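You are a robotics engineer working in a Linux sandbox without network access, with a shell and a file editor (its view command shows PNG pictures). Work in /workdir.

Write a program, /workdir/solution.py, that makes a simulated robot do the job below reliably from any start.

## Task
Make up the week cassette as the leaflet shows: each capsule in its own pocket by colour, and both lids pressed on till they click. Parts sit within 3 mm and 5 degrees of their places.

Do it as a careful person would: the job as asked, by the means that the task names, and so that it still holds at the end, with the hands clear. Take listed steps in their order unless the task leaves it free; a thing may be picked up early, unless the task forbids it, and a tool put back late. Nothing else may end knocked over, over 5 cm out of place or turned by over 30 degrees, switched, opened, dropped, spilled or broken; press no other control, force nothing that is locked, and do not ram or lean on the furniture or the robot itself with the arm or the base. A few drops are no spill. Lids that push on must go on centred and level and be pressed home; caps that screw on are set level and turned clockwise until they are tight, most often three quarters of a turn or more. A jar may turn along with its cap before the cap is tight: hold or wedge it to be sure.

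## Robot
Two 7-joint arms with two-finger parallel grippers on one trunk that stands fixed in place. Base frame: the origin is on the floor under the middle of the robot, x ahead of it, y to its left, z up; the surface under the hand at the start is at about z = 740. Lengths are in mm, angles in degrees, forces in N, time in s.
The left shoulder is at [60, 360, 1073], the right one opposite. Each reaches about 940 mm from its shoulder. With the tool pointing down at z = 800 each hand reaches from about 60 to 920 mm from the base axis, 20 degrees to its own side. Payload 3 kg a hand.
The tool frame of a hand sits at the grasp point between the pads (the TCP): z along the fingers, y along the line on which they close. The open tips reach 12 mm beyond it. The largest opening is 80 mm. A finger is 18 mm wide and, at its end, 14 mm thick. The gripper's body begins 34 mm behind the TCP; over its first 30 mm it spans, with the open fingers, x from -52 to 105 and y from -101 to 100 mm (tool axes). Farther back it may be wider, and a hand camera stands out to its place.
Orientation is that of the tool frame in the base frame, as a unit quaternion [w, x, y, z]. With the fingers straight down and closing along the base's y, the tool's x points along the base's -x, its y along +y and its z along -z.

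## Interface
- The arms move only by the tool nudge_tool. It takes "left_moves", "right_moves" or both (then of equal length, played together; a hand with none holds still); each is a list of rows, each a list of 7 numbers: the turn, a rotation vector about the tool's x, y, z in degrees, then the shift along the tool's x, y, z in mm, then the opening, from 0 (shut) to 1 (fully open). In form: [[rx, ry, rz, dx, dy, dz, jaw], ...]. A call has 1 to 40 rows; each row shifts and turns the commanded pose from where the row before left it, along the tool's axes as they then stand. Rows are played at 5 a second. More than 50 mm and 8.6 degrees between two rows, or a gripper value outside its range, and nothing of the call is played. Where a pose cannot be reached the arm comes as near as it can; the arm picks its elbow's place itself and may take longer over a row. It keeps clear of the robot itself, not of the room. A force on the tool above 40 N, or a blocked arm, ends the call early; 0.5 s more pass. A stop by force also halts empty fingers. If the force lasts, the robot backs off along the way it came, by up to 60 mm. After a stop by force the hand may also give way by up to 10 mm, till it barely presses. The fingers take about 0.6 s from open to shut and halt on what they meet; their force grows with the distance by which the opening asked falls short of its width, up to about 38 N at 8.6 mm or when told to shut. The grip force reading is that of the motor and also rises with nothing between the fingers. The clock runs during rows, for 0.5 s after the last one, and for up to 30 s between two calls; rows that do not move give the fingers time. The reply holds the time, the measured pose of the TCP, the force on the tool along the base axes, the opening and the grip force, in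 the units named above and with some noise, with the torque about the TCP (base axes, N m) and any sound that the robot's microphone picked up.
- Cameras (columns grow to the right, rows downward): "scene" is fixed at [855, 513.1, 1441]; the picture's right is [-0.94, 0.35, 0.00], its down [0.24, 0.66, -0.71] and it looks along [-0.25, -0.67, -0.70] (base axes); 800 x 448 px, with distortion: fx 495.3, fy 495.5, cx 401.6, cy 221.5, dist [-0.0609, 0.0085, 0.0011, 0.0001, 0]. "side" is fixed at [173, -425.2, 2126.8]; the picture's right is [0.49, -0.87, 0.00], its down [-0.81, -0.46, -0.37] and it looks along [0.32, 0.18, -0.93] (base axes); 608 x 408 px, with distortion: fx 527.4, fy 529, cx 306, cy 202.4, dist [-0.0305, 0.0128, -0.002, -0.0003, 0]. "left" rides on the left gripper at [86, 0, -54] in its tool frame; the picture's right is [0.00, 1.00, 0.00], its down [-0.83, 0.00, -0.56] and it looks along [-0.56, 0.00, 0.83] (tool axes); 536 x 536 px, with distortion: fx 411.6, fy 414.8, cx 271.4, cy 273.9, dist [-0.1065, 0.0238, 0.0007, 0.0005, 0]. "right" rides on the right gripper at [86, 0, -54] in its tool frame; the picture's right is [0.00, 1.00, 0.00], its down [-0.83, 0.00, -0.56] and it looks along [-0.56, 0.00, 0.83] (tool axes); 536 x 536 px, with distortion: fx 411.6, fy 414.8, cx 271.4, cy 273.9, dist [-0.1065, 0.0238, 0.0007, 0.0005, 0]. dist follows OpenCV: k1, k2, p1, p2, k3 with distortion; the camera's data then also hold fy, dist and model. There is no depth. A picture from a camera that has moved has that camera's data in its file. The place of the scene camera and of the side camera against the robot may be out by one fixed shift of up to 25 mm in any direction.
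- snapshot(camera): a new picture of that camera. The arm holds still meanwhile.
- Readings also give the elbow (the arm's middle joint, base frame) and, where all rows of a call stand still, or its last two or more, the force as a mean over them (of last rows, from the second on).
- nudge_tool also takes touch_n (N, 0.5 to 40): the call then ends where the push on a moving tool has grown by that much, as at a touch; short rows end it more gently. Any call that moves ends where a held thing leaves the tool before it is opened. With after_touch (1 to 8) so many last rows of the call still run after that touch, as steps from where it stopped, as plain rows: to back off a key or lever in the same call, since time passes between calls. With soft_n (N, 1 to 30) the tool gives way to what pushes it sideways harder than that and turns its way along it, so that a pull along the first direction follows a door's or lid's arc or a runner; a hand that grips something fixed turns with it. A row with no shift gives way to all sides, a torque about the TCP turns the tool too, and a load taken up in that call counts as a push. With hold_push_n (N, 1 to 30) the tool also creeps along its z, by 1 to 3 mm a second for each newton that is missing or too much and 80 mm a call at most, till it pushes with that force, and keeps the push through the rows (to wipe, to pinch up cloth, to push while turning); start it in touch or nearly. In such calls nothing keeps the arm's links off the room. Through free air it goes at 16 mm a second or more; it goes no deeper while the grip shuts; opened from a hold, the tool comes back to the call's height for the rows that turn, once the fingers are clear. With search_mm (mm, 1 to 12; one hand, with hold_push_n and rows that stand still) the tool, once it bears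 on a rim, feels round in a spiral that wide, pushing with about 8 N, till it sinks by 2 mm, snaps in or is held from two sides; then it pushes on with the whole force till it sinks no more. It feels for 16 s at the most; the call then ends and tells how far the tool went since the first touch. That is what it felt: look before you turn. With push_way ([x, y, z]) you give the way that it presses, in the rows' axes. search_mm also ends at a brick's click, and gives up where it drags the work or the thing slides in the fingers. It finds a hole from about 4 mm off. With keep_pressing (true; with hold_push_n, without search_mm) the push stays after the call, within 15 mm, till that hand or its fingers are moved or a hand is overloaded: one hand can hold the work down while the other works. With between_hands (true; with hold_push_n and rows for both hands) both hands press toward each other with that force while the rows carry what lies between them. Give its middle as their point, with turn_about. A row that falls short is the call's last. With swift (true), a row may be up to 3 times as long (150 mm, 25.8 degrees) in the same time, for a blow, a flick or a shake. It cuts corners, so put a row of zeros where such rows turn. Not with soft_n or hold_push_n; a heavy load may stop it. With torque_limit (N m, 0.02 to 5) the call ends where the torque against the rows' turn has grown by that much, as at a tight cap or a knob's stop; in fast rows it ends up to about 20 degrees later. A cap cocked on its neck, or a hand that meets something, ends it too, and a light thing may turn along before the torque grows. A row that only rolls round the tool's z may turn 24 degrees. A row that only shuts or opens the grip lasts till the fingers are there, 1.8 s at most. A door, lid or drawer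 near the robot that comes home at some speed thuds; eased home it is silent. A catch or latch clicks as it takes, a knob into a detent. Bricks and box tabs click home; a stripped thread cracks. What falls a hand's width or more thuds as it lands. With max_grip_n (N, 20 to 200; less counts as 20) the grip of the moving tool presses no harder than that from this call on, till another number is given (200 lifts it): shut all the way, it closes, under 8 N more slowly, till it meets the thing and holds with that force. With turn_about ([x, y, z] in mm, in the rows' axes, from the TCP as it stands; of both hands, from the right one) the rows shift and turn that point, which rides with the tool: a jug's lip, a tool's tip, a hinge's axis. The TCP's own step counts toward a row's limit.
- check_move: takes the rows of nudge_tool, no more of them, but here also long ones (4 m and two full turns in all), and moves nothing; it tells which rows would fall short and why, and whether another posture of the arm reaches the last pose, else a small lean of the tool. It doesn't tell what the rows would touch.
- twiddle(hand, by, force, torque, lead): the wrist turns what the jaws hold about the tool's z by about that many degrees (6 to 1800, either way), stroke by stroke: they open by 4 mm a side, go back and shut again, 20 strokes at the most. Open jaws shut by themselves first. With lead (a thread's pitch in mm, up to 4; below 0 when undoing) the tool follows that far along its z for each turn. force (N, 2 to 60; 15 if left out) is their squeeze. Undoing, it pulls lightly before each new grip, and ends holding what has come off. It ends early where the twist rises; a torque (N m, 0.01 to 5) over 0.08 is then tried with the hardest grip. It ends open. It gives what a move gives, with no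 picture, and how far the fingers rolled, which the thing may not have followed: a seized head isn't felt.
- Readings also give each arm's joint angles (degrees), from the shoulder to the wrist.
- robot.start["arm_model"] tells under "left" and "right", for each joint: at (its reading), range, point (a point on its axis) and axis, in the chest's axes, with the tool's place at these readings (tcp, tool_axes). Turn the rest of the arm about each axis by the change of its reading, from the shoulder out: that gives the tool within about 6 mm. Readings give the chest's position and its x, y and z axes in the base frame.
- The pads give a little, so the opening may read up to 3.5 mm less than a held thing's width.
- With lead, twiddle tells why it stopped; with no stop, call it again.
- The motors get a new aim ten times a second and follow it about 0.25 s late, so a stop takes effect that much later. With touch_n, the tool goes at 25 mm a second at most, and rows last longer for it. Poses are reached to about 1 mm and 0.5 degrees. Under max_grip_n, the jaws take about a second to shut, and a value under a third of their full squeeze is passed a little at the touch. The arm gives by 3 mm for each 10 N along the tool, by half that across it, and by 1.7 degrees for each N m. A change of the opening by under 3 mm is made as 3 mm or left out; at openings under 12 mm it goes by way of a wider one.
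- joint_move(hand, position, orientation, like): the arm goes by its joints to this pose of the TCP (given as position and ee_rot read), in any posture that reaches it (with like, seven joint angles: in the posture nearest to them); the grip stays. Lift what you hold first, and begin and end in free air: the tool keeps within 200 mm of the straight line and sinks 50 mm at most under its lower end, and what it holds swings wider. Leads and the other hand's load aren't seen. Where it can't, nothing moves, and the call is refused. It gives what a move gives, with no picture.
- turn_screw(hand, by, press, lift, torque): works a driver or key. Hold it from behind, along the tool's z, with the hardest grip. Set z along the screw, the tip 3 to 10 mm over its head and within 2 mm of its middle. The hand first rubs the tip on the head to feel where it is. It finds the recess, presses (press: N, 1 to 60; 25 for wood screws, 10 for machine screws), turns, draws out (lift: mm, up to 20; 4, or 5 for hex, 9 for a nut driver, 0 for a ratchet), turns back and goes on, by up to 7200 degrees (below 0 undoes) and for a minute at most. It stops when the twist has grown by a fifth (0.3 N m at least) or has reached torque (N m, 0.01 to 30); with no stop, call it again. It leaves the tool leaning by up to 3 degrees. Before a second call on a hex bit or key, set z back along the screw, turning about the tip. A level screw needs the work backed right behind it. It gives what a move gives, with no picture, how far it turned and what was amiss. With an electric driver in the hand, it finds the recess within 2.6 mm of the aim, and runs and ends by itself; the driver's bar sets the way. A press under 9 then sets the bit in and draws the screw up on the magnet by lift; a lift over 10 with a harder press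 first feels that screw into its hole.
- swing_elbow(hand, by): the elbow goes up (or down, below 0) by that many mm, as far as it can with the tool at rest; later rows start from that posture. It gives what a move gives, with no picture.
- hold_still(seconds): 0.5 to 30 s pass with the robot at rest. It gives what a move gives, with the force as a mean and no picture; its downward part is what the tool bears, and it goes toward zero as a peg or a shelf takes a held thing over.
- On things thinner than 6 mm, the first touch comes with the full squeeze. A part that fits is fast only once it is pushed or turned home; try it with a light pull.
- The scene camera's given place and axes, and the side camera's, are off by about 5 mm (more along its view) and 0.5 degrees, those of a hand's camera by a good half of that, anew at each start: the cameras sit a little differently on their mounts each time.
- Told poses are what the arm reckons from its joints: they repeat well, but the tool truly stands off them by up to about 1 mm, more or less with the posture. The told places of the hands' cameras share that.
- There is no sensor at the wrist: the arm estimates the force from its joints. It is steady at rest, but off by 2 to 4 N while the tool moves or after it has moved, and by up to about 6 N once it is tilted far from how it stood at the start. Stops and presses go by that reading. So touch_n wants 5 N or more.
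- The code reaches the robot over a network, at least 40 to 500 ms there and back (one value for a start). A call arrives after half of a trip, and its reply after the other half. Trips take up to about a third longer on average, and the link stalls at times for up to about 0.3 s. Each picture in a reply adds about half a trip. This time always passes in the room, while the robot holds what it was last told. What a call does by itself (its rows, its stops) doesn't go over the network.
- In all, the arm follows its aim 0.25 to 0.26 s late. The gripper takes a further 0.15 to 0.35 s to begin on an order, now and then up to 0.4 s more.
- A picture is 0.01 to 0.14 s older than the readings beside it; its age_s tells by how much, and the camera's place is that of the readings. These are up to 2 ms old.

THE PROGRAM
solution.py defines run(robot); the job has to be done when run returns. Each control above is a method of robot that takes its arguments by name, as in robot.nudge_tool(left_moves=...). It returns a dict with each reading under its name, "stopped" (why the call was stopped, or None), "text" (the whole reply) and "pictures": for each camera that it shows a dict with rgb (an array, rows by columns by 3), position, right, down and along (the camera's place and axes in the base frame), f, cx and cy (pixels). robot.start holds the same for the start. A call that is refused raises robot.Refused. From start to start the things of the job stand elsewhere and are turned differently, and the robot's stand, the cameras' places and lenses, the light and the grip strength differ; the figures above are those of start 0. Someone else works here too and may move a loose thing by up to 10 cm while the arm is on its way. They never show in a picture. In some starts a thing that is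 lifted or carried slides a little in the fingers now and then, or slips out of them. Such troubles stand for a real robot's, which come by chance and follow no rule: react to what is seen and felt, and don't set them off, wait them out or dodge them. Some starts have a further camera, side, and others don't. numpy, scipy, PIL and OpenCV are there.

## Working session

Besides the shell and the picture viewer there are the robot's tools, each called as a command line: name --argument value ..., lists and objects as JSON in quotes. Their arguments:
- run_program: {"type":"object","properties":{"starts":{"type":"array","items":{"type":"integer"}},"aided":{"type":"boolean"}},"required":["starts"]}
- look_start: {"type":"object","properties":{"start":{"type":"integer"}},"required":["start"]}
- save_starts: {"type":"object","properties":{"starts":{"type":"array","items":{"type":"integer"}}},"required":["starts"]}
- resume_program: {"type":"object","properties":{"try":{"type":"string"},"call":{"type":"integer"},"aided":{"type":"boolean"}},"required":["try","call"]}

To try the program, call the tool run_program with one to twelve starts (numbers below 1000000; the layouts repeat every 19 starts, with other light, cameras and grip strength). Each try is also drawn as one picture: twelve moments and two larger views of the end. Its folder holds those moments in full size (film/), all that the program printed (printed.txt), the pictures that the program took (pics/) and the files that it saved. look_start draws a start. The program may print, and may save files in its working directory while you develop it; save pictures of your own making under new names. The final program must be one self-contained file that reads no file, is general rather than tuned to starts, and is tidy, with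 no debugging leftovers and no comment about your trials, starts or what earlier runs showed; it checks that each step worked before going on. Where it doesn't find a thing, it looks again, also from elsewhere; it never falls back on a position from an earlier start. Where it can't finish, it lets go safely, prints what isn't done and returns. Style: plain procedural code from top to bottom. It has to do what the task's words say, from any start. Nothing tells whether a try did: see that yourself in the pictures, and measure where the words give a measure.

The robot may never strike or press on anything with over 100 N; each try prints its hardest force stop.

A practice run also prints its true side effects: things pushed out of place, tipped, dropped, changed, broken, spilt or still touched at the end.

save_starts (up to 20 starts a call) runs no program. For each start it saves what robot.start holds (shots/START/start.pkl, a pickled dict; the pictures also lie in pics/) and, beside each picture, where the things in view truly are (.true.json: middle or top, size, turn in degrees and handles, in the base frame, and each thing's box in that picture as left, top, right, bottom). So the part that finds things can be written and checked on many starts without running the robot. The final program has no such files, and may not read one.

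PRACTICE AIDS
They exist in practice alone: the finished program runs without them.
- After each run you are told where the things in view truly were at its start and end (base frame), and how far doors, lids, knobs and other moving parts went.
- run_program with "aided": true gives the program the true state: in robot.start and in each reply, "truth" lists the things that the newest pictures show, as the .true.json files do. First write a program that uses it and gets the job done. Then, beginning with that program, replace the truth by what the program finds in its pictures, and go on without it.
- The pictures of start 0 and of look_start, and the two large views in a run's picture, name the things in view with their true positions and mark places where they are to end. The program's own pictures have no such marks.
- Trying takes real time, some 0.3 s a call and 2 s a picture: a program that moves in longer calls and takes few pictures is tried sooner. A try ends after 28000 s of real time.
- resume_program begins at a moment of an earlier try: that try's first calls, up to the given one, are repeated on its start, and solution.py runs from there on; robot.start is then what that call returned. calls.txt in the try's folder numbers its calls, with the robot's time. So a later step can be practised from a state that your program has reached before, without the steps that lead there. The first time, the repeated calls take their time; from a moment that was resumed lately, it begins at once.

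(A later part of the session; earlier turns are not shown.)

```bash
cd /workdir; mkdir -p tmp; cat > tmp/mont.py <<'E'
import pickle, numpy as np, cv2, sys
def load(i): return pickle.load(open(f'shots/{i}/start.pkl','rb'))
for g in range(4):
    ims=[]
    for i in range(g*6,min(g*6+6,20)):
        s=load(i); im=cv2.resize(s['scene']['rgb'] if 'scene' in s else s['pictures']['scene']['rgb'],(800,448))[:,:,::-1].copy()
        cv2.putText(im,str(i),(10,30),0,1,(0,0,255),2); ims.append(im)
    while len(ims)<6: ims.append(ims[0]*0)
    cv2.imwrite(f'tmp/scene{g}.png',np.vstack([np.hstack(ims[k:k+2]) for k in (0,2,4)]))
import json
for i in range(20):
    s=load(i); P=s['pictures']
    th={}
    al=[]
    for c in P:
        for t in json.load(open(f'shots/{i}/pics/000_{c}.true.json'))['things']:
            t={k:v for k,v in t.items() if k!='box'}
            if t not in al: al.append(t)
    print(i,s['left_position'],s['right_position'],{c:(P[c]['rgb'].shape[:2],P[c]['f']) for c in P},P['scene']['position'])
    for t in al:
        if 'capsule' not in t['name']: print('    ',t)
    caps=[t for t in al if 'capsule' in t['name']]
    print('     ',len(caps),set(tuple(t['size']) for t in caps),[(t['name'][:4],*map(int,t['centre']),int(t['yaw'])) for t in sorted(caps,key=lambda t:t['name'])])
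E
python3 tmp/mont.py
```

```text
0 [563.7, 231.5, 1013.7] [637.3, -266.0, 1054.8] {'scene': ((448, 800), 495.3), 'right': ((536, 536), 411.6), 'left': ((536, 536), 411.6), 'side': ((408, 608), 527.4)} [ 855.   513.1 1441. ]
     {'name': 'week cassette', 'centre': [663.0, -188.0, 747.0], 'size': [192.0, 124.0, 14.0], 'yaw': -128.0, 'tilt': 0, 'foot_top_z': [740.0, 754.0]}
     {'name': 'morning strip', 'centre': [565.0, -492.0, 753.0], 'size': [168.0, 38.0, 18.0], 'yaw': -83.0, 'tilt': 0, 'foot_top_z': [744.0, 762.0]}
     {'name': 'evening strip', 'centre': [633.0, -484.0, 753.0], 'size': [168.0, 38.0, 18.0], 'yaw': -83.0, 'tilt': 0, 'foot_top_z': [744.0, 762.0]}
      13 {(25.0, 10.0, 10.0)} [('beet', 709, 102, 749, 7), ('beet', 709, 36, 749, 118), ('beet', 710, 152, 749, -7), ('blac', 628, 186, 749, 77), ('blac', 649, 103, 749, -7), ('blac', 652, 35, 749, 5), ('calc', 769, 102, 749, -7), ('calc', 762, 9, 749, 123), ('calc', 746, 199, 749, 0), ('mori', 553, 101, 749, 134), ('mori', 426, -62, 745, 52), ('mori', 516, -32, 745, -88), ('mori', 584, 172, 749, 109)]
1 [538.1, 251.4, 1015.8] [661.4, -211.6, 1042.6] {'scene': ((448, 800), 568.2), 'right': ((536, 536), 411.6), 'left': ((536, 536), 411.6), 'side': ((408, 608), 527.4)} [ 200.  -615.9 1513.5]
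     {'name': 'week cassette', 'centre': [618.0, -96.0, 747.0], 'size': [192.0, 124.0, 14.0], 'yaw': 158.0, 'tilt': 0, 'foot_top_z': [740.0, 754.0]}
     {'name': 'morning strip', 'centre': [423.0, -302.0, 749.0], 'size': [168.0, 38.0, 18.0], 'yaw': -106.0, 'tilt': 0, 'foot_top_z': [740.0, 758.0]}
     {'name': 'evening strip', 'centre': [640.0, -367.0, 753.0], 'size': [168.0, 38.0, 18.0], 'yaw': -88.0, 'tilt': 0, 'foot_top_z': [744.0, 762.0]}
      13 {(25.0, 10.0, 10.0)} [('beet', 700, 223, 749, 10), ('beet', 702, 173, 749, 10), ('beet', 697, 272, 749, -4), ('blac', 638, 270, 749, -4), ('blac', 652, 221, 749, 113), ('blac', 642, 170, 749, -4), ('calc', 760, 225, 749, -4), ('calc', 768, 154, 749, 46), ('calc', 722, 313, 749, 172), ('mori', 578, 199, 749, 128), ('mori', 576, 146, 749, 6), ('mori', 480, 161, 745, 169), ('mori', 402, 120, 745, -68)]
2 [557.4, 268.4, 1056.7] [568.7, -196.0, 1031.4] {'scene': ((448, 800), 471.4), 'right': ((536, 536), 411.6), 'left': ((536, 536), 411.6), 'side': ((408, 608), 527.4)} [ 729.7  614.1 1409.8]
     {'name': 'week cassette', 'centre': [681.0, -155.0, 747.0], 'size': [192.0, 124.0, 14.0], 'yaw': -66.0, 'tilt': 0, 'foot_top_z': [740.0, 754.0]}
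     {'name': 'morning strip', 'centre': [429.0, -335.0, 749.0], 'size': [168.0, 38.0, 18.0], 'yaw': 106.0, 'tilt': 0, 'foot_top_z': [740.0, 758.0]}
     {'name': 'evening strip', 'centre': [631.0, -421.0, 753.0], 'size': [168.0, 38.0, 18.0], 'yaw': -90.0, 'tilt': 0, 'foot_top_z': [744.0, 762.0]}
      13 {(25.0, 10.0, 10.0)} [('beet', 687, 172, 749, 12), ('beet', 705, 109, 749, 104), ('beet', 683, 222, 749, -2), ('blac', 623, 216, 749, -2), ('blac', 639, 166, 749, -105), ('blac', 632, 117, 749, -2), ('calc', 747, 177, 749, -2), ('calc', 768, 109, 749, -179), ('calc', 718, 262, 749, 94), ('mori', 476, 53, 745, 43), ('mori', 586, 115, 749, -21), ('mori', 606, 46, 749, -77), ('mori', 556, 177, 749, -173)]
3 [608.1, 277.7, 1066.1] [560.8, -193.9, 1059.9] {'scene': ((448, 800), 568.2), 'right': ((536, 536), 411.6), 'left': ((536, 536), 411.6), 'side': ((408, 608), 527.4)} [ 137.8 -721.7 1580.9]
     {'name': 'week cassette', 'centre': [643.0, -177.0, 747.0], 'size': [192.0, 124.0, 14.0], 'yaw': -100.0, 'tilt': 0, 'foot_top_z': [740.0, 754.0]}
     {'name': 'morning strip', 'centre': [441.0, -377.0, 749.0], 'size': [168.0, 38.0, 18.0], 'yaw': 88.0, 'tilt': 0, 'foot_top_z': [740.0, 758.0]}
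     {'name': 'evening strip', 'centre': [637.0, -501.0, 753.0], 'size': [168.0, 38.0, 18.0], 'yaw': -92.0, 'tilt': 0, 'foot_top_z': [744.0, 762.0]}
      13 {(25.0, 10.0, 10.0)} [('beet', 700, 120, 749, 7), ('beet', 724, 69, 749, -59), ('beet', 683, 152, 749, -159), ('blac', 639, 169, 749, -7), ('blac', 640, 119, 749, -7), ('blac', 655, 86, 749, 133), ('calc', 760, 120, 749, -7), ('calc', 760, 70, 749, 7), ('calc', 744, 176, 749, 156), ('mori', 580, 119, 749, 0), ('mori', 486, 113, 745, -13), ('mori', 500, 13, 745, 49), ('mori', 602, 199, 749, -97)]
4 [519.1, 318.2, 1031.4] [503.3, -137.0, 991.1] {'scene': ((448, 800), 568.2), 'right': ((536, 536), 411.6), 'left': ((536, 536), 411.6), 'side': ((408, 608), 449.6)} [  91.7  588.4 1355.4]
     {'name': 'week cassette', 'centre': [656.0, -113.0, 747.0], 'size': [192.0, 124.0, 14.0], 'yaw': 163.0, 'tilt': 0, 'foot_top_z': [740.0, 754.0]}
     {'name': 'morning strip', 'centre': [561.0, -366.0, 753.0], 'size': [168.0, 38.0, 18.0], 'yaw': -92.0, 'tilt': 0, 'foot_top_z': [744.0, 762.0]}
     {'name': 'evening strip', 'centre': [629.0, -369.0, 753.0], 'size': [168.0, 38.0, 18.0], 'yaw': -92.0, 'tilt': 0, 'foot_top_z': [744.0, 762.0]}
      13 {(25.0, 10.0, 10.0)} [('beet', 707, 206, 749, 7), ('beet', 706, 156, 749, 7), ('beet', 707, 256, 749, -7), ('blac', 647, 290, 749, 56), ('blac', 669, 194, 749, 133), ('blac', 646, 156, 749, -7), ('calc', 785, 202, 749, 31), ('calc', 773, 117, 749, -45), ('calc', 739, 291, 749, -86), ('mori', 456, 232, 745, 48), ('mori', 500, 143, 745, 148), ('mori', 498, 67, 745, -4), ('mori', 498, 284, 745, 59)]
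5 [507.0, 385.5, 1060.4] [480.1, -71.3, 1002.3] {'scene': ((448, 800), 568.2), 'right': ((536, 536), 411.6), 'left': ((536, 536), 411.6), 'side': ((408, 608), 439.2)} [ 740.7 1068.  1536.1]
     {'name': 'week cassette', 'centre': [693.0, -38.0, 747.0], 'size': [192.0, 124.0, 14.0], 'yaw': 2.0, 'tilt': 0, 'foot_top_z': [740.0, 754.0]}
     {'name': 'morning strip', 'centre': [615.0, -303.0, 753.0], 'size': [168.0, 38.0, 18.0], 'yaw': -86.0, 'tilt': 0, 'foot_top_z': [744.0, 762.0]}
     {'name': 'evening strip', 'centre': [683.0, -298.0, 753.0], 'size': [168.0, 38.0, 18.0], 'yaw': -86.0, 'tilt': 0, 'foot_top_z': [744.0, 762.0]}
      13 {(25.0, 10.0, 10.0)} [('beet', 728, 273, 749, 166), ('beet', 745, 200, 749, 7), ('beet', 745, 300, 749, -7), ('blac', 679, 333, 749, 123), ('blac', 685, 250, 749, -7), ('blac', 685, 200, 749, -7), ('calc', 805, 250, 749, -7), ('calc', 792, 224, 749, 16), ('calc', 762, 345, 749, -156), ('mori', 557, 247, 745, -18), ('mori', 593, 186, 749, 27), ('mori', 531, 115, 745, 26), ('mori', 490, 198, 745, -138)]
6 [495.4, 215.5, 1042.8] [617.2, -283.7, 980.0] {'scene': ((448, 800), 568.2), 'right': ((536, 536), 411.6), 'left': ((536, 536), 411.6), 'side': ((408, 608), 496.2)} [ 664.3  922.1 1568.3]
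     {'name': 'week cassette', 'centre': [665.0, -183.0, 747.0], 'size': [192.0, 124.0, 14.0], 'yaw': -152.0, 'tilt': 0, 'foot_top_z': [740.0, 754.0]}
     {'name': 'morning strip', 'centre': [463.0, -428.0, 749.0], 'size': [168.0, 38.0, 18.0], 'yaw': -100.0, 'tilt': 0, 'foot_top_z': [740.0, 758.0]}
     {'name': 'evening strip', 'centre': [674.0, -458.0, 753.0], 'size': [168.0, 38.0, 18.0], 'yaw': -103.0, 'tilt': 0, 'foot_top_z': [744.0, 762.0]}
      13 {(25.0, 10.0, 10.0)} [('beet', 752, 111, 749, -24), ('beet', 727, 28, 749, 102), ('beet', 745, 150, 749, -7), ('blac', 685, 150, 749, -7), ('blac', 685, 100, 749, -7), ('blac', 685, 50, 749, -7), ('calc', 795, 108, 749, 137), ('calc', 805, 50, 749, 7), ('calc', 786, 172, 749, -125), ('mori', 547, 136, 745, 38), ('mori', 503, -53, 745, -101), ('mori', 545, -54, 745, -40), ('mori', 606, 146, 749, -168)]
7 [455.0, 297.1, 1020.3] [552.0, -214.5, 1052.3] {'scene': ((448, 800), 482.0), 'right': ((536, 536), 411.6), 'left': ((536, 536), 411.6), 'side': ((408, 608), 527.4)} [ 831.9  626.3 1435.6]
     {'name': 'week cassette', 'centre': [676.0, -114.0, 747.0], 'size': [192.0, 124.0, 14.0], 'yaw': 159.0, 'tilt': 0, 'foot_top_z': [740.0, 754.0]}
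     {'name': 'morning strip', 'centre': [450.0, -265.0, 749.0], 'size': [168.0, 38.0, 18.0], 'yaw': 119.0, 'tilt': 0, 'foot_top_z': [740.0, 758.0]}
     {'name': 'evening strip', 'centre': [649.0, -376.0, 753.0], 'size': [168.0, 38.0, 18.0], 'yaw': -90.0, 'tilt': 0, 'foot_top_z': [744.0, 762.0]}
      13 {(25.0, 10.0, 10.0)} [('beet', 698, 224, 749, 11), ('beet', 715, 187, 749, 45), ('beet', 690, 311, 749, -166), ('blac', 643, 253, 749, 154), ('blac', 638, 220, 749, -3), ('blac', 658, 152, 749, -41), ('calc', 757, 228, 749, -3), ('calc', 785, 194, 749, -155), ('calc', 754, 278, 749, 4), ('mori', 603, 214, 749, 102), ('mori', 556, 179, 749, 114), ('mori', 606, 74, 749, 88), ('mori', 452, 305, 745, 158)]
8 [559.4, 229.0, 986.6] [533.3, -226.2, 1041.4] {'scene': ((448, 800), 449.0), 'right': ((536, 536), 411.6), 'left': ((536, 536), 411.6), 'side': ((408, 608), 514.3)} [ 856.4  486.  1518.5]
     {'name': 'week cassette', 'centre': [600.0, -214.0, 747.0], 'size': [192.0, 124.0, 14.0], 'yaw': 176.0, 'tilt': 0, 'foot_top_z': [740.0, 754.0]}
     {'name': 'morning strip', 'centre': [550.0, -454.0, 753.0], 'size': [168.0, 38.0, 18.0], 'yaw': -98.0, 'tilt': 0, 'foot_top_z': [744.0, 762.0]}
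     {'name': 'evening strip', 'centre': [618.0, -464.0, 753.0], 'size': [168.0, 38.0, 18.0], 'yaw': -98.0, 'tilt': 0, 'foot_top_z': [744.0, 762.0]}
      13 {(25.0, 10.0, 10.0)} [('beet', 695, 150, 749, 7), ('beet', 695, 100, 749, 7), ('beet', 695, 200, 749, -7), ('blac', 625, 243, 749, 147), ('blac', 623, 175, 749, -130), ('blac', 635, 100, 749, -7), ('calc', 721, 125, 749, 178), ('calc', 755, 100, 749, 7), ('calc', 779, 244, 750, -73), ('mori', 559, 145, 749, 125), ('mori', 465, 19, 745, -69), ('mori', 508, -10, 745, 85), ('mori', 552, 244, 750, 73)]
9 [571.0, 205.3, 1045.0] [557.2, -297.8, 997.0] {'scene': ((448, 800), 568.2), 'right': ((536, 536), 411.6), 'left': ((536, 536), 411.6), 'side': ((408, 608), 511.3)} [ 746.6  787.6 1731.2]
     {'name': 'week cassette', 'centre': [616.0, -265.0, 747.0], 'size': [192.0, 124.0, 14.0], 'yaw': -92.0, 'tilt': 0, 'foot_top_z': [740.0, 754.0]}
     {'name': 'morning strip', 'centre': [594.0, -558.0, 753.0], 'size': [168.0, 38.0, 18.0], 'yaw': -92.0, 'tilt': 0, 'foot_top_z': [744.0, 762.0]}
     {'name': 'evening strip', 'centre': [650.0, -569.0, 753.0], 'size': [168.0, 38.0, 18.0], 'yaw': -89.0, 'tilt': 0, 'foot_top_z': [744.0, 762.0]}
      13 {(25.0, 10.0, 10.0)} [('beet', 695, 100, 749, 7), ('beet', 701, 63, 749, 164), ('beet', 699, 199, 749, 166), ('blac', 627, 217, 745, -2), ('blac', 670, 156, 749, 143), ('blac', 612, 41, 749, -168), ('calc', 776, 122, 749, -160), ('calc', 757, 28, 749, 121), ('calc', 753, 193, 749, 37), ('mori', 484, 97, 745, -78), ('mori', 558, 34, 749, 146), ('mori', 567, -44, 749, 172), ('mori', 437, 127, 745, 151)]
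10 [529.3, 228.4, 1086.0] [547.8, -215.9, 1083.4] {'scene': ((448, 800), 462.3), 'right': ((536, 536), 411.6), 'left': ((536, 536), 411.6), 'side': ((408, 608), 527.4)} [ 760.3  370.1 1644.7]
     {'name': 'week cassette', 'centre': [608.0, -145.0, 747.0], 'size': [192.0, 124.0, 14.0], 'yaw': 179.0, 'tilt': 0, 'foot_top_z': [740.0, 754.0]}
     {'name': 'morning strip', 'centre': [574.0, -487.0, 753.0], 'size': [168.0, 38.0, 18.0], 'yaw': -84.0, 'tilt': 0, 'foot_top_z': [744.0, 762.0]}
     {'name': 'evening strip', 'centre': [639.0, -455.0, 753.0], 'size': [168.0, 38.0, 18.0], 'yaw': -86.0, 'tilt': 0, 'foot_top_z': [744.0, 762.0]}
      13 {(25.0, 10.0, 10.0)} [('beet', 702, 177, 749, 6), ('beet', 699, 117, 749, -119), ('beet', 703, 227, 749, -8), ('blac', 661, 244, 749, -34), ('blac', 642, 178, 749, -8), ('blac', 633, 143, 749, 33), ('calc', 745, 182, 749, -138), ('calc', 771, 115, 749, 95), ('calc', 738, 270, 749, -67), ('mori', 582, 179, 749, -1), ('mori', 563, 146, 749, 148), ('mori', 580, 35, 750, 111), ('mori', 460, 216, 745, 173)]
11 [519.4, 232.6, 1034.7] [531.6, -242.0, 1010.2] {'scene': ((448, 800), 517.3), 'right': ((536, 536), 411.6), 'left': ((536, 536), 411.6), 'side': ((408, 608), 505.9)} [ 820.6  361.1 1642.9]
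     {'name': 'week cassette', 'centre': [694.0, -201.0, 747.0], 'size': [192.0, 124.0, 14.0], 'yaw': -102.0, 'tilt': 0, 'foot_top_z': [740.0, 754.0]}
     {'name': 'morning strip', 'centre': [624.0, -483.0, 753.0], 'size': [168.0, 38.0, 18.0], 'yaw': -91.0, 'tilt': 0, 'foot_top_z': [744.0, 762.0]}
     {'name': 'evening strip', 'centre': [681.0, -463.0, 753.0], 'size': [168.0, 38.0, 18.0], 'yaw': -92.0, 'tilt': 0, 'foot_top_z': [744.0, 762.0]}
      13 {(25.0, 10.0, 10.0)} [('beet', 764, 80, 749, -145), ('beet', 751, 40, 749, 8), ('beet', 743, 184, 749, -54), ('blac', 690, 139, 749, -6), ('blac', 671, 88, 749, 6), ('blac', 710, 30, 749, 5), ('calc', 801, 103, 749, -124), ('calc', 810, 57, 749, 70), ('calc', 810, 141, 749, 1), ('mori', 620, 97, 749, 85), ('mori', 567, 34, 745, 100), ('mori', 651, 7, 749, -99), ('mori', 600, 168, 749, -131)]
12 [550.2, 150.9, 984.1] [537.9, -276.7, 1033.9] {'scene': ((448, 800), 568.2), 'right': ((536, 536), 411.6), 'left': ((536, 536), 411.6), 'side': ((408, 608), 444.0)} [ -13.2 -795.2 1486.6]
     {'name': 'week cassette', 'centre': [621.0, -258.0, 747.0], 'size': [192.0, 124.0, 14.0], 'yaw': 14.0, 'tilt': 0, 'foot_top_z': [740.0, 754.0]}
     {'name': 'morning strip', 'centre': [568.0, -590.0, 753.0], 'size': [168.0, 38.0, 18.0], 'yaw': -85.0, 'tilt': 0, 'foot_top_z': [744.0, 762.0]}
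     {'name': 'evening strip', 'centre': [636.0, -584.0, 753.0], 'size': [168.0, 38.0, 18.0], 'yaw': -85.0, 'tilt': 0, 'foot_top_z': [744.0, 762.0]}
      13 {(25.0, 10.0, 10.0)} [('beet', 695, 50, 749, 7), ('beet', 701, -29, 749, 100), ('beet', 695, 100, 749, -7), ('blac', 668, 140, 749, -55), ('blac', 617, 48, 749, 92), ('blac', 641, 12, 749, -167), ('calc', 766, 65, 749, 129), ('calc', 766, -27, 749, 167), ('calc', 725, 141, 749, -105), ('mori', 589, 35, 749, -91), ('mori', 430, -50, 745, 39), ('mori', 481, -76, 745, -134), ('mori', 552, 95, 749, -38)]
13 [577.2, 299.1, 1080.5] [607.4, -225.8, 1077.8] {'scene': ((448, 800), 507.6), 'right': ((536, 536), 411.6), 'left': ((536, 536), 411.6), 'side': ((408, 608), 527.4)} [ 865.9  324.1 1668.6]
     {'name': 'week cassette', 'centre': [608.0, -149.0, 747.0], 'size': [192.0, 124.0, 14.0], 'yaw': -30.0, 'tilt': 0, 'foot_top_z': [740.0, 754.0]}
     {'name': 'morning strip', 'centre': [548.0, -434.0, 753.0], 'size': [168.0, 38.0, 18.0], 'yaw': -95.0, 'tilt': 0, 'foot_top_z': [744.0, 762.0]}
     {'name': 'evening strip', 'centre': [616.0, -440.0, 753.0], 'size': [168.0, 38.0, 18.0], 'yaw': -95.0, 'tilt': 0, 'foot_top_z': [744.0, 762.0]}
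      13 {(25.0, 10.0, 10.0)} [('beet', 695, 150, 749, 7), ('beet', 715, 69, 749, -138), ('beet', 669, 185, 749, -28), ('blac', 611, 234, 749, 34), ('blac', 635, 150, 749, -7), ('blac', 614, 112, 749, -175), ('calc', 755, 150, 749, -7), ('calc', 766, 29, 749, -90), ('calc', 755, 200, 749, 0), ('mori', 472, 144, 745, -20), ('mori', 575, 100, 749, 0), ('mori', 579, 8, 749, 164), ('mori', 506, 214, 745, 125)]
14 [508.1, 294.9, 1065.9] [583.4, -216.1, 1062.9] {'scene': ((448, 800), 515.8), 'right': ((536, 536), 411.6), 'left': ((536, 536), 411.6), 'side': ((408, 608), 472.8)} [ 696.   429.7 1677.5]
     {'name': 'week cassette', 'centre': [753.0, -87.0, 747.0], 'size': [192.0, 124.0, 14.0], 'yaw': 148.0, 'tilt': 0, 'foot_top_z': [740.0, 754.0]}
     {'name': 'morning strip', 'centre': [457.0, -398.0, 749.0], 'size': [168.0, 38.0, 18.0], 'yaw': -69.0, 'tilt': 0, 'foot_top_z': [740.0, 758.0]}
     {'name': 'evening strip', 'centre': [689.0, -384.0, 753.0], 'size': [168.0, 38.0, 18.0], 'yaw': -93.0, 'tilt': 0, 'foot_top_z': [744.0, 762.0]}
      13 {(25.0, 10.0, 10.0)} [('beet', 745, 200, 749, 7), ('beet', 783, 116, 749, -143), ('beet', 763, 289, 749, -23), ('blac', 690, 230, 749, -6), ('blac', 685, 200, 749, -7), ('blac', 665, 167, 749, 98), ('calc', 825, 214, 749, 91), ('calc', 805, 150, 749, 7), ('calc', 805, 250, 749, 0), ('mori', 531, 186, 745, -78), ('mori', 494, 78, 745, -130), ('mori', 625, 100, 749, 0), ('mori', 536, 252, 745, -117)]
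15 [500.2, 245.8, 1011.4] [536.3, -170.2, 1073.9] {'scene': ((448, 800), 459.3), 'right': ((536, 536), 411.6), 'left': ((536, 536), 411.6), 'side': ((408, 608), 527.4)} [ 928.1  334.7 1620.1]
     {'name': 'week cassette', 'centre': [695.0, -74.0, 747.0], 'size': [192.0, 124.0, 14.0], 'yaw': -34.0, 'tilt': 0, 'foot_top_z': [740.0, 754.0]}
     {'name': 'morning strip', 'centre': [598.0, -330.0, 753.0], 'size': [168.0, 38.0, 18.0], 'yaw': -97.0, 'tilt': 0, 'foot_top_z': [744.0, 762.0]}
     {'name': 'evening strip', 'centre': [666.0, -339.0, 753.0], 'size': [168.0, 38.0, 18.0], 'yaw': -97.0, 'tilt': 0, 'foot_top_z': [744.0, 762.0]}
      13 {(25.0, 10.0, 10.0)} [('beet', 760, 219, 749, 6), ('beet', 759, 169, 749, 6), ('beet', 754, 246, 749, -168), ('blac', 701, 270, 749, -8), ('blac', 700, 220, 749, -8), ('blac', 699, 170, 749, -8), ('calc', 820, 218, 749, -8), ('calc', 811, 141, 749, -100), ('calc', 831, 257, 749, 36), ('mori', 607, 222, 749, -126), ('mori', 604, 137, 749, -30), ('mori', 551, 101, 745, 127), ('mori', 553, 235, 745, -63)]
16 [478.6, 279.5, 1039.5] [638.8, -281.0, 1015.6] {'scene': ((448, 800), 477.1), 'right': ((536, 536), 411.6), 'left': ((536, 536), 411.6), 'side': ((408, 608), 418.1)} [ 774.1  552.7 1461.9]
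     {'name': 'week cassette', 'centre': [643.0, -121.0, 747.0], 'size': [192.0, 124.0, 14.0], 'yaw': 83.0, 'tilt': 0, 'foot_top_z': [740.0, 754.0]}
     {'name': 'morning strip', 'centre': [438.0, -298.0, 749.0], 'size': [168.0, 38.0, 18.0], 'yaw': 115.0, 'tilt': 0, 'foot_top_z': [740.0, 758.0]}
     {'name': 'evening strip', 'centre': [631.0, -371.0, 753.0], 'size': [168.0, 38.0, 18.0], 'yaw': -90.0, 'tilt': 0, 'foot_top_z': [744.0, 762.0]}
      13 {(25.0, 10.0, 10.0)} [('beet', 690, 182, 749, -74), ('beet', 712, 129, 749, -33), ('beet', 687, 232, 749, -22), ('blac', 648, 245, 749, -9), ('blac', 646, 195, 749, -9), ('blac', 644, 145, 749, -9), ('calc', 766, 191, 749, -9), ('calc', 766, 108, 749, 68), ('calc', 759, 258, 749, 154), ('mori', 552, 220, 749, 80), ('mori', 470, 65, 745, 30), ('mori', 509, 65, 745, 91), ('mori', 466, 166, 745, -49)]
17 [592.9, 339.6, 1036.5] [584.4, -199.4, 984.1] {'scene': ((448, 800), 552.2), 'right': ((536, 536), 411.6), 'left': ((536, 536), 411.6), 'side': ((408, 608), 527.4)} [ 121.1  570.2 1374. ]
     {'name': 'week cassette', 'centre': [708.0, -140.0, 747.0], 'size': [192.0, 124.0, 14.0], 'yaw': -179.0, 'tilt': 0, 'foot_top_z': [740.0, 754.0]}
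     {'name': 'morning strip', 'centre': [510.0, -499.0, 749.0], 'size': [168.0, 38.0, 18.0], 'yaw': 101.0, 'tilt': 0, 'foot_top_z': [740.0, 758.0]}
     {'name': 'evening strip', 'centre': [692.0, -415.0, 753.0], 'size': [168.0, 38.0, 18.0], 'yaw': -93.0, 'tilt': 0, 'foot_top_z': [744.0, 762.0]}
      13 {(25.0, 10.0, 10.0)} [('beet', 742, 165, 749, 4), ('beet', 739, 134, 749, 9), ('beet', 722, 235, 749, -58), ('blac', 665, 260, 749, 18), ('blac', 682, 167, 749, -10), ('blac', 679, 117, 749, -10), ('calc', 802, 162, 749, -10), ('calc', 799, 112, 749, 4), ('calc', 804, 212, 749, -3), ('mori', 603, 177, 749, 97), ('mori', 476, 78, 745, -145), ('mori', 595, 48, 749, -55), ('mori', 565, 268, 746, -145)]
18 [519.4, 183.7, 1048.8] [576.9, -296.5, 1074.1] {'scene': ((448, 800), 464.5), 'right': ((536, 536), 411.6), 'left': ((536, 536), 411.6), 'side': ((408, 608), 527.4)} [ 889.1  504.7 1395.4]
     {'name': 'week cassette', 'centre': [652.0, -243.0, 747.0], 'size': [192.0, 124.0, 14.0], 'yaw': 148.0, 'tilt': 0, 'foot_top_z': [740.0, 754.0]}
     {'name': 'morning strip', 'centre': [488.0, -477.0, 749.0], 'size': [168.0, 38.0, 18.0], 'yaw': 94.0, 'tilt': 0, 'foot_top_z': [740.0, 758.0]}
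     {'name': 'evening strip', 'centre': [681.0, -508.0, 753.0], 'size': [168.0, 38.0, 18.0], 'yaw': -89.0, 'tilt': 0, 'foot_top_z': [744.0, 762.0]}
      13 {(25.0, 10.0, 10.0)} [('beet', 750, 76, 749, 78), ('beet', 756, 26, 749, -158), ('beet', 722, 156, 749, -76), ('blac', 685, 150, 749, -7), ('blac', 685, 100, 749, -7), ('blac', 667, 31, 749, -165), ('calc', 805, 100, 749, -7), ('calc', 812, 19, 749, -55), ('calc', 822, 159, 749, -176), ('mori', 520, 116, 745, 81), ('mori', 625, 50, 749, 0), ('mori', 537, 7, 745, -146), ('mori', 652, 133, 749, 99)]
19 [479.4, 195.8, 1082.3] [526.4, -282.2, 979.4] {'scene': ((448, 800), 498.8), 'right': ((536, 536), 411.6), 'left': ((536, 536), 411.6), 'side': ((408, 608), 446.3)} [ 671.3  497.5 1510.3]
     {'name': 'week cassette', 'centre': [664.0, -187.0, 747.0], 'size': [192.0, 124.0, 14.0], 'yaw': -128.0, 'tilt': 0, 'foot_top_z': [740.0, 754.0]}
     {'name': 'morning strip', 'centre': [565.0, -492.0, 753.0], 'size': [168.0, 38.0, 18.0], 'yaw': -83.0, 'tilt': 0, 'foot_top_z': [744.0, 762.0]}
     {'name': 'evening strip', 'centre': [633.0, -484.0, 753.0], 'size': [168.0, 38.0, 18.0], 'yaw': -83.0, 'tilt': 0, 'foot_top_z': [744.0, 762.0]}
      13 {(25.0, 10.0, 10.0)} [('beet', 709, 103, 749, 7), ('beet', 709, 37, 749, 118), ('beet', 710, 153, 749, -7), ('blac', 628, 186, 749, 77), ('blac', 649, 103, 749, -7), ('blac', 652, 35, 749, 5), ('calc', 769, 102, 749, -7), ('calc', 762, 9, 749, 123), ('calc', 746, 199, 749, 0), ('mori', 553, 101, 749, 134), ('mori', 426, -61, 745, 52), ('mori', 516, -32, 745, -88), ('mori', 584, 173, 749, 109)]
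```

View /workdir/tmp/scene0.png

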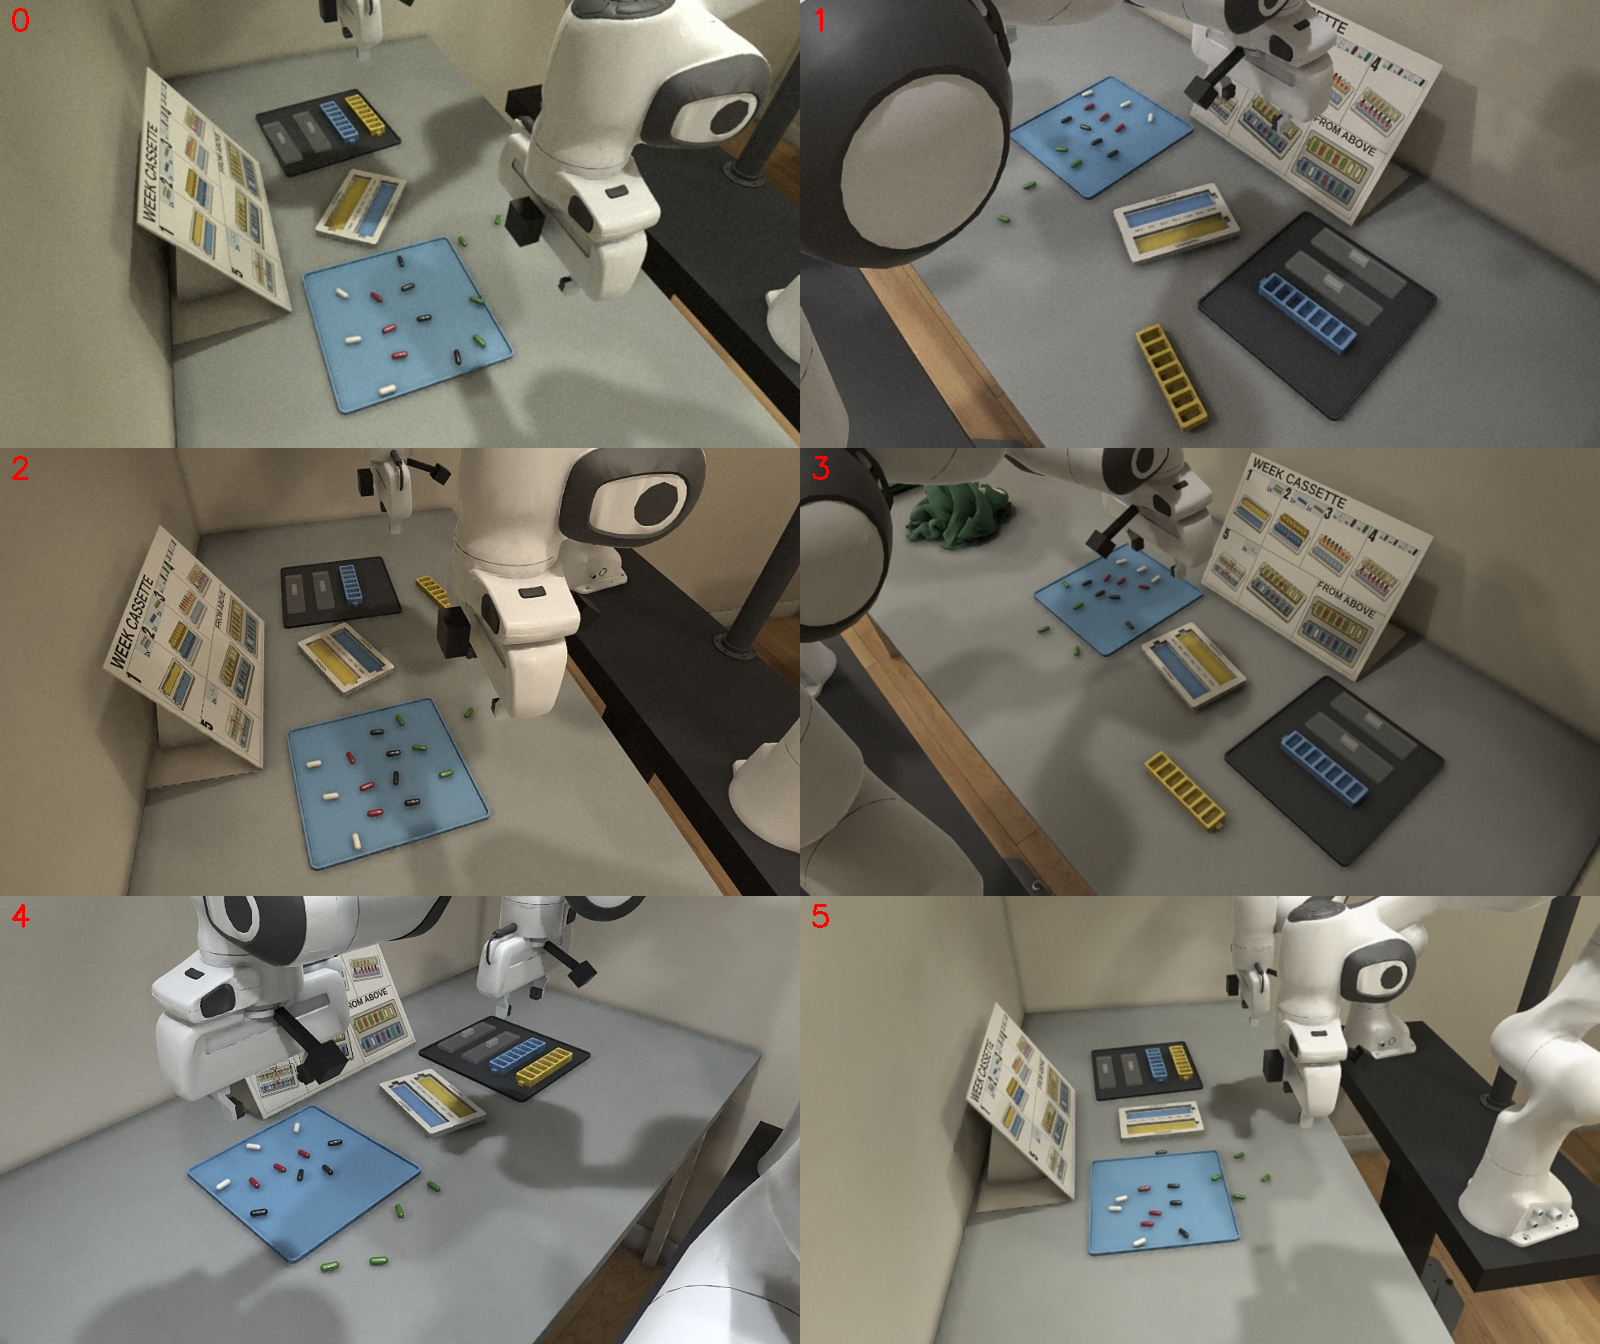

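View /workdir/tmp/scene1.png

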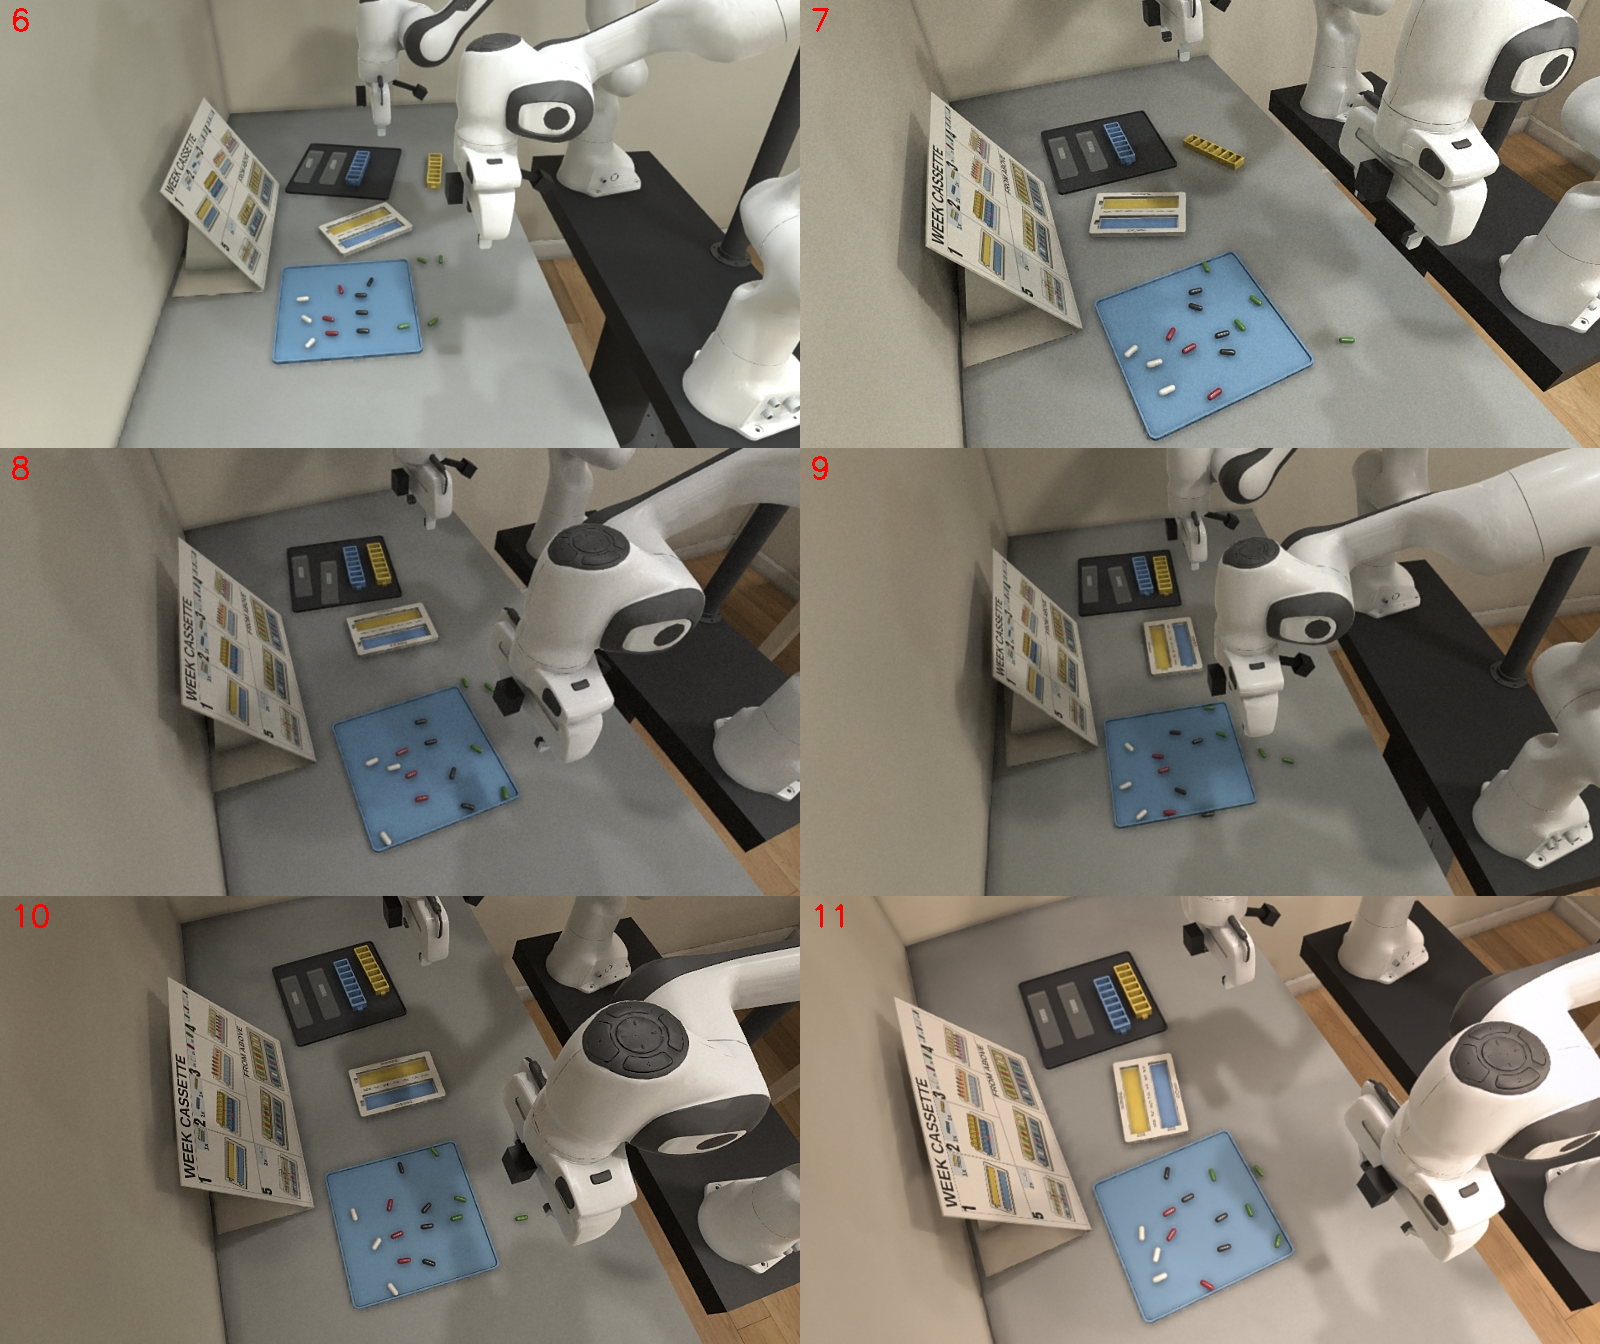

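View /workdir/tmp/scene2.png

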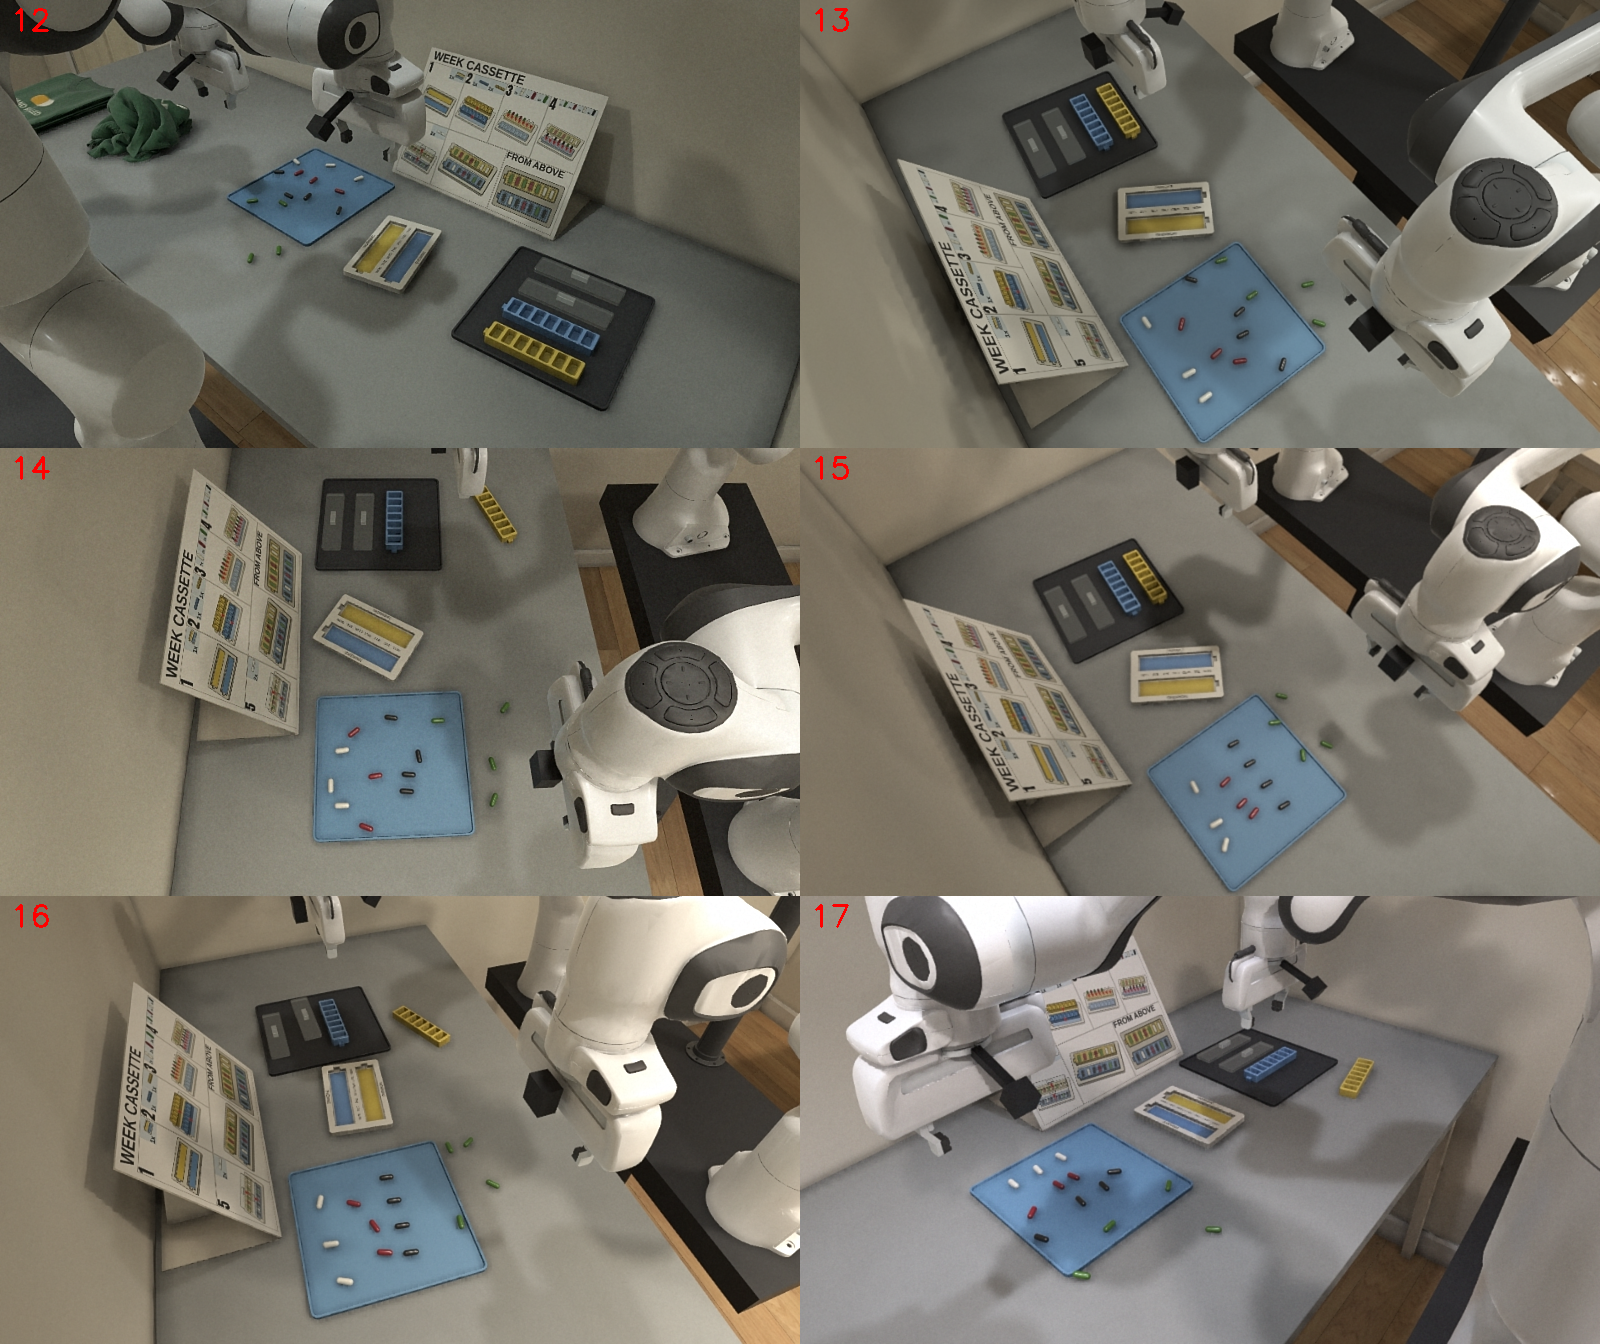

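```bash
cd /workdir; cat > tmp/base.py <<'E'
import numpy as np, cv2
from scipy.spatial.transform import Rotation as Rot
def rot_of(q): return Rot.from_quat([q[1],q[2],q[3],q[0]]).as_matrix()
def down(yaw=0,pitch=0):
    return Rot.from_euler('z',yaw,degrees=True).as_matrix()@Rot.from_euler('y',-pitch,degrees=True).as_matrix()@np.diag([-1.,1,-1])
def rows_to(p0,R0,p1,R1,jaw,step=40,turn=8):
    p0=np.array(p0,float);p1=np.array(p1,float)
    rv=Rot.from_matrix(R0.T@R1).as_rotvec(degrees=True)
    n=int(max(1,np.ceil(np.linalg.norm(p1-p0)/step),np.ceil(np.linalg.norm(rv)/turn)))
    rows=[];R=R0
    for i in range(n):
        d=R.T@(p1-p0)/n
        rows.append([*map(float,rv/n),*map(float,d),jaw]);R=R@Rot.from_rotvec(rv/n,degrees=True).as_matrix()
    return rows
S={}
def go(robot,h,p,R,jaw=1.0,**k):
    r=S['r']
    rows=rows_to(r[h+'_position'],rot_of(r[h+'_ee_rot']),p,R,jaw,k.pop('step',40))
    r=robot.nudge_tool(**{h+'_moves':rows},**k);S['r']=r
    print('go',h,np.round(p,1),'->',r[h+'_position'],np.round(Rot.from_matrix(R.T@rot_of(r[h+'_ee_rot'])).as_rotvec(degrees=True),2),r['stopped'],r['time_s'],r[h+'_force'],r[h+'_width'],list(r.get('pictures',{})))
    return r
E
cat tmp/base.py > solution.py; cat >> solution.py <<'E'
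def run(robot):
    S['r']=robot.start
    print([m for m in dir(robot) if not m.startswith('_')])
    print(robot.start.get('truth'))
    r=go(robot,'right',[700,-140,1000],down(0,25))
    print(r['text'])
    print(r.keys())
    s=robot.snapshot(camera='right'); print(s['text'], s.keys())
    go(robot,'right',[760,-220,960],down(0,25)); robot.snapshot(camera='right')
    go(robot,'right',[760,-60,960],down(0,25)); robot.snapshot(camera='right')
    go(robot,'right',[780,-220,900],down(0,20)); robot.snapshot(camera='right')
    go(robot,'right',[780,-60,900],down(0,20)); robot.snapshot(camera='right')
    go(robot,'right',[663,-188,860],down(0,-20)); robot.snapshot(camera='right')
    go(robot,'right',[663,-188,800],down(0,0)); robot.snapshot(camera='right')
    go(robot,'right',[600,-490,850],down(0,0)); robot.snapshot(camera='right')
    go(robot,'right',[600,-490,800],down(0,0)); robot.snapshot(camera='right')
    go(robot,'right',[730,-470,800],down(0,0)); robot.snapshot(camera='right')
    go(robot,'right',[730,-470,850],down(0,-25)); robot.snapshot(camera='right')
    print(robot.check_move(right_moves=[[0,0,0,-300,0,0,1]]))
E
```

```text
(no output)
```

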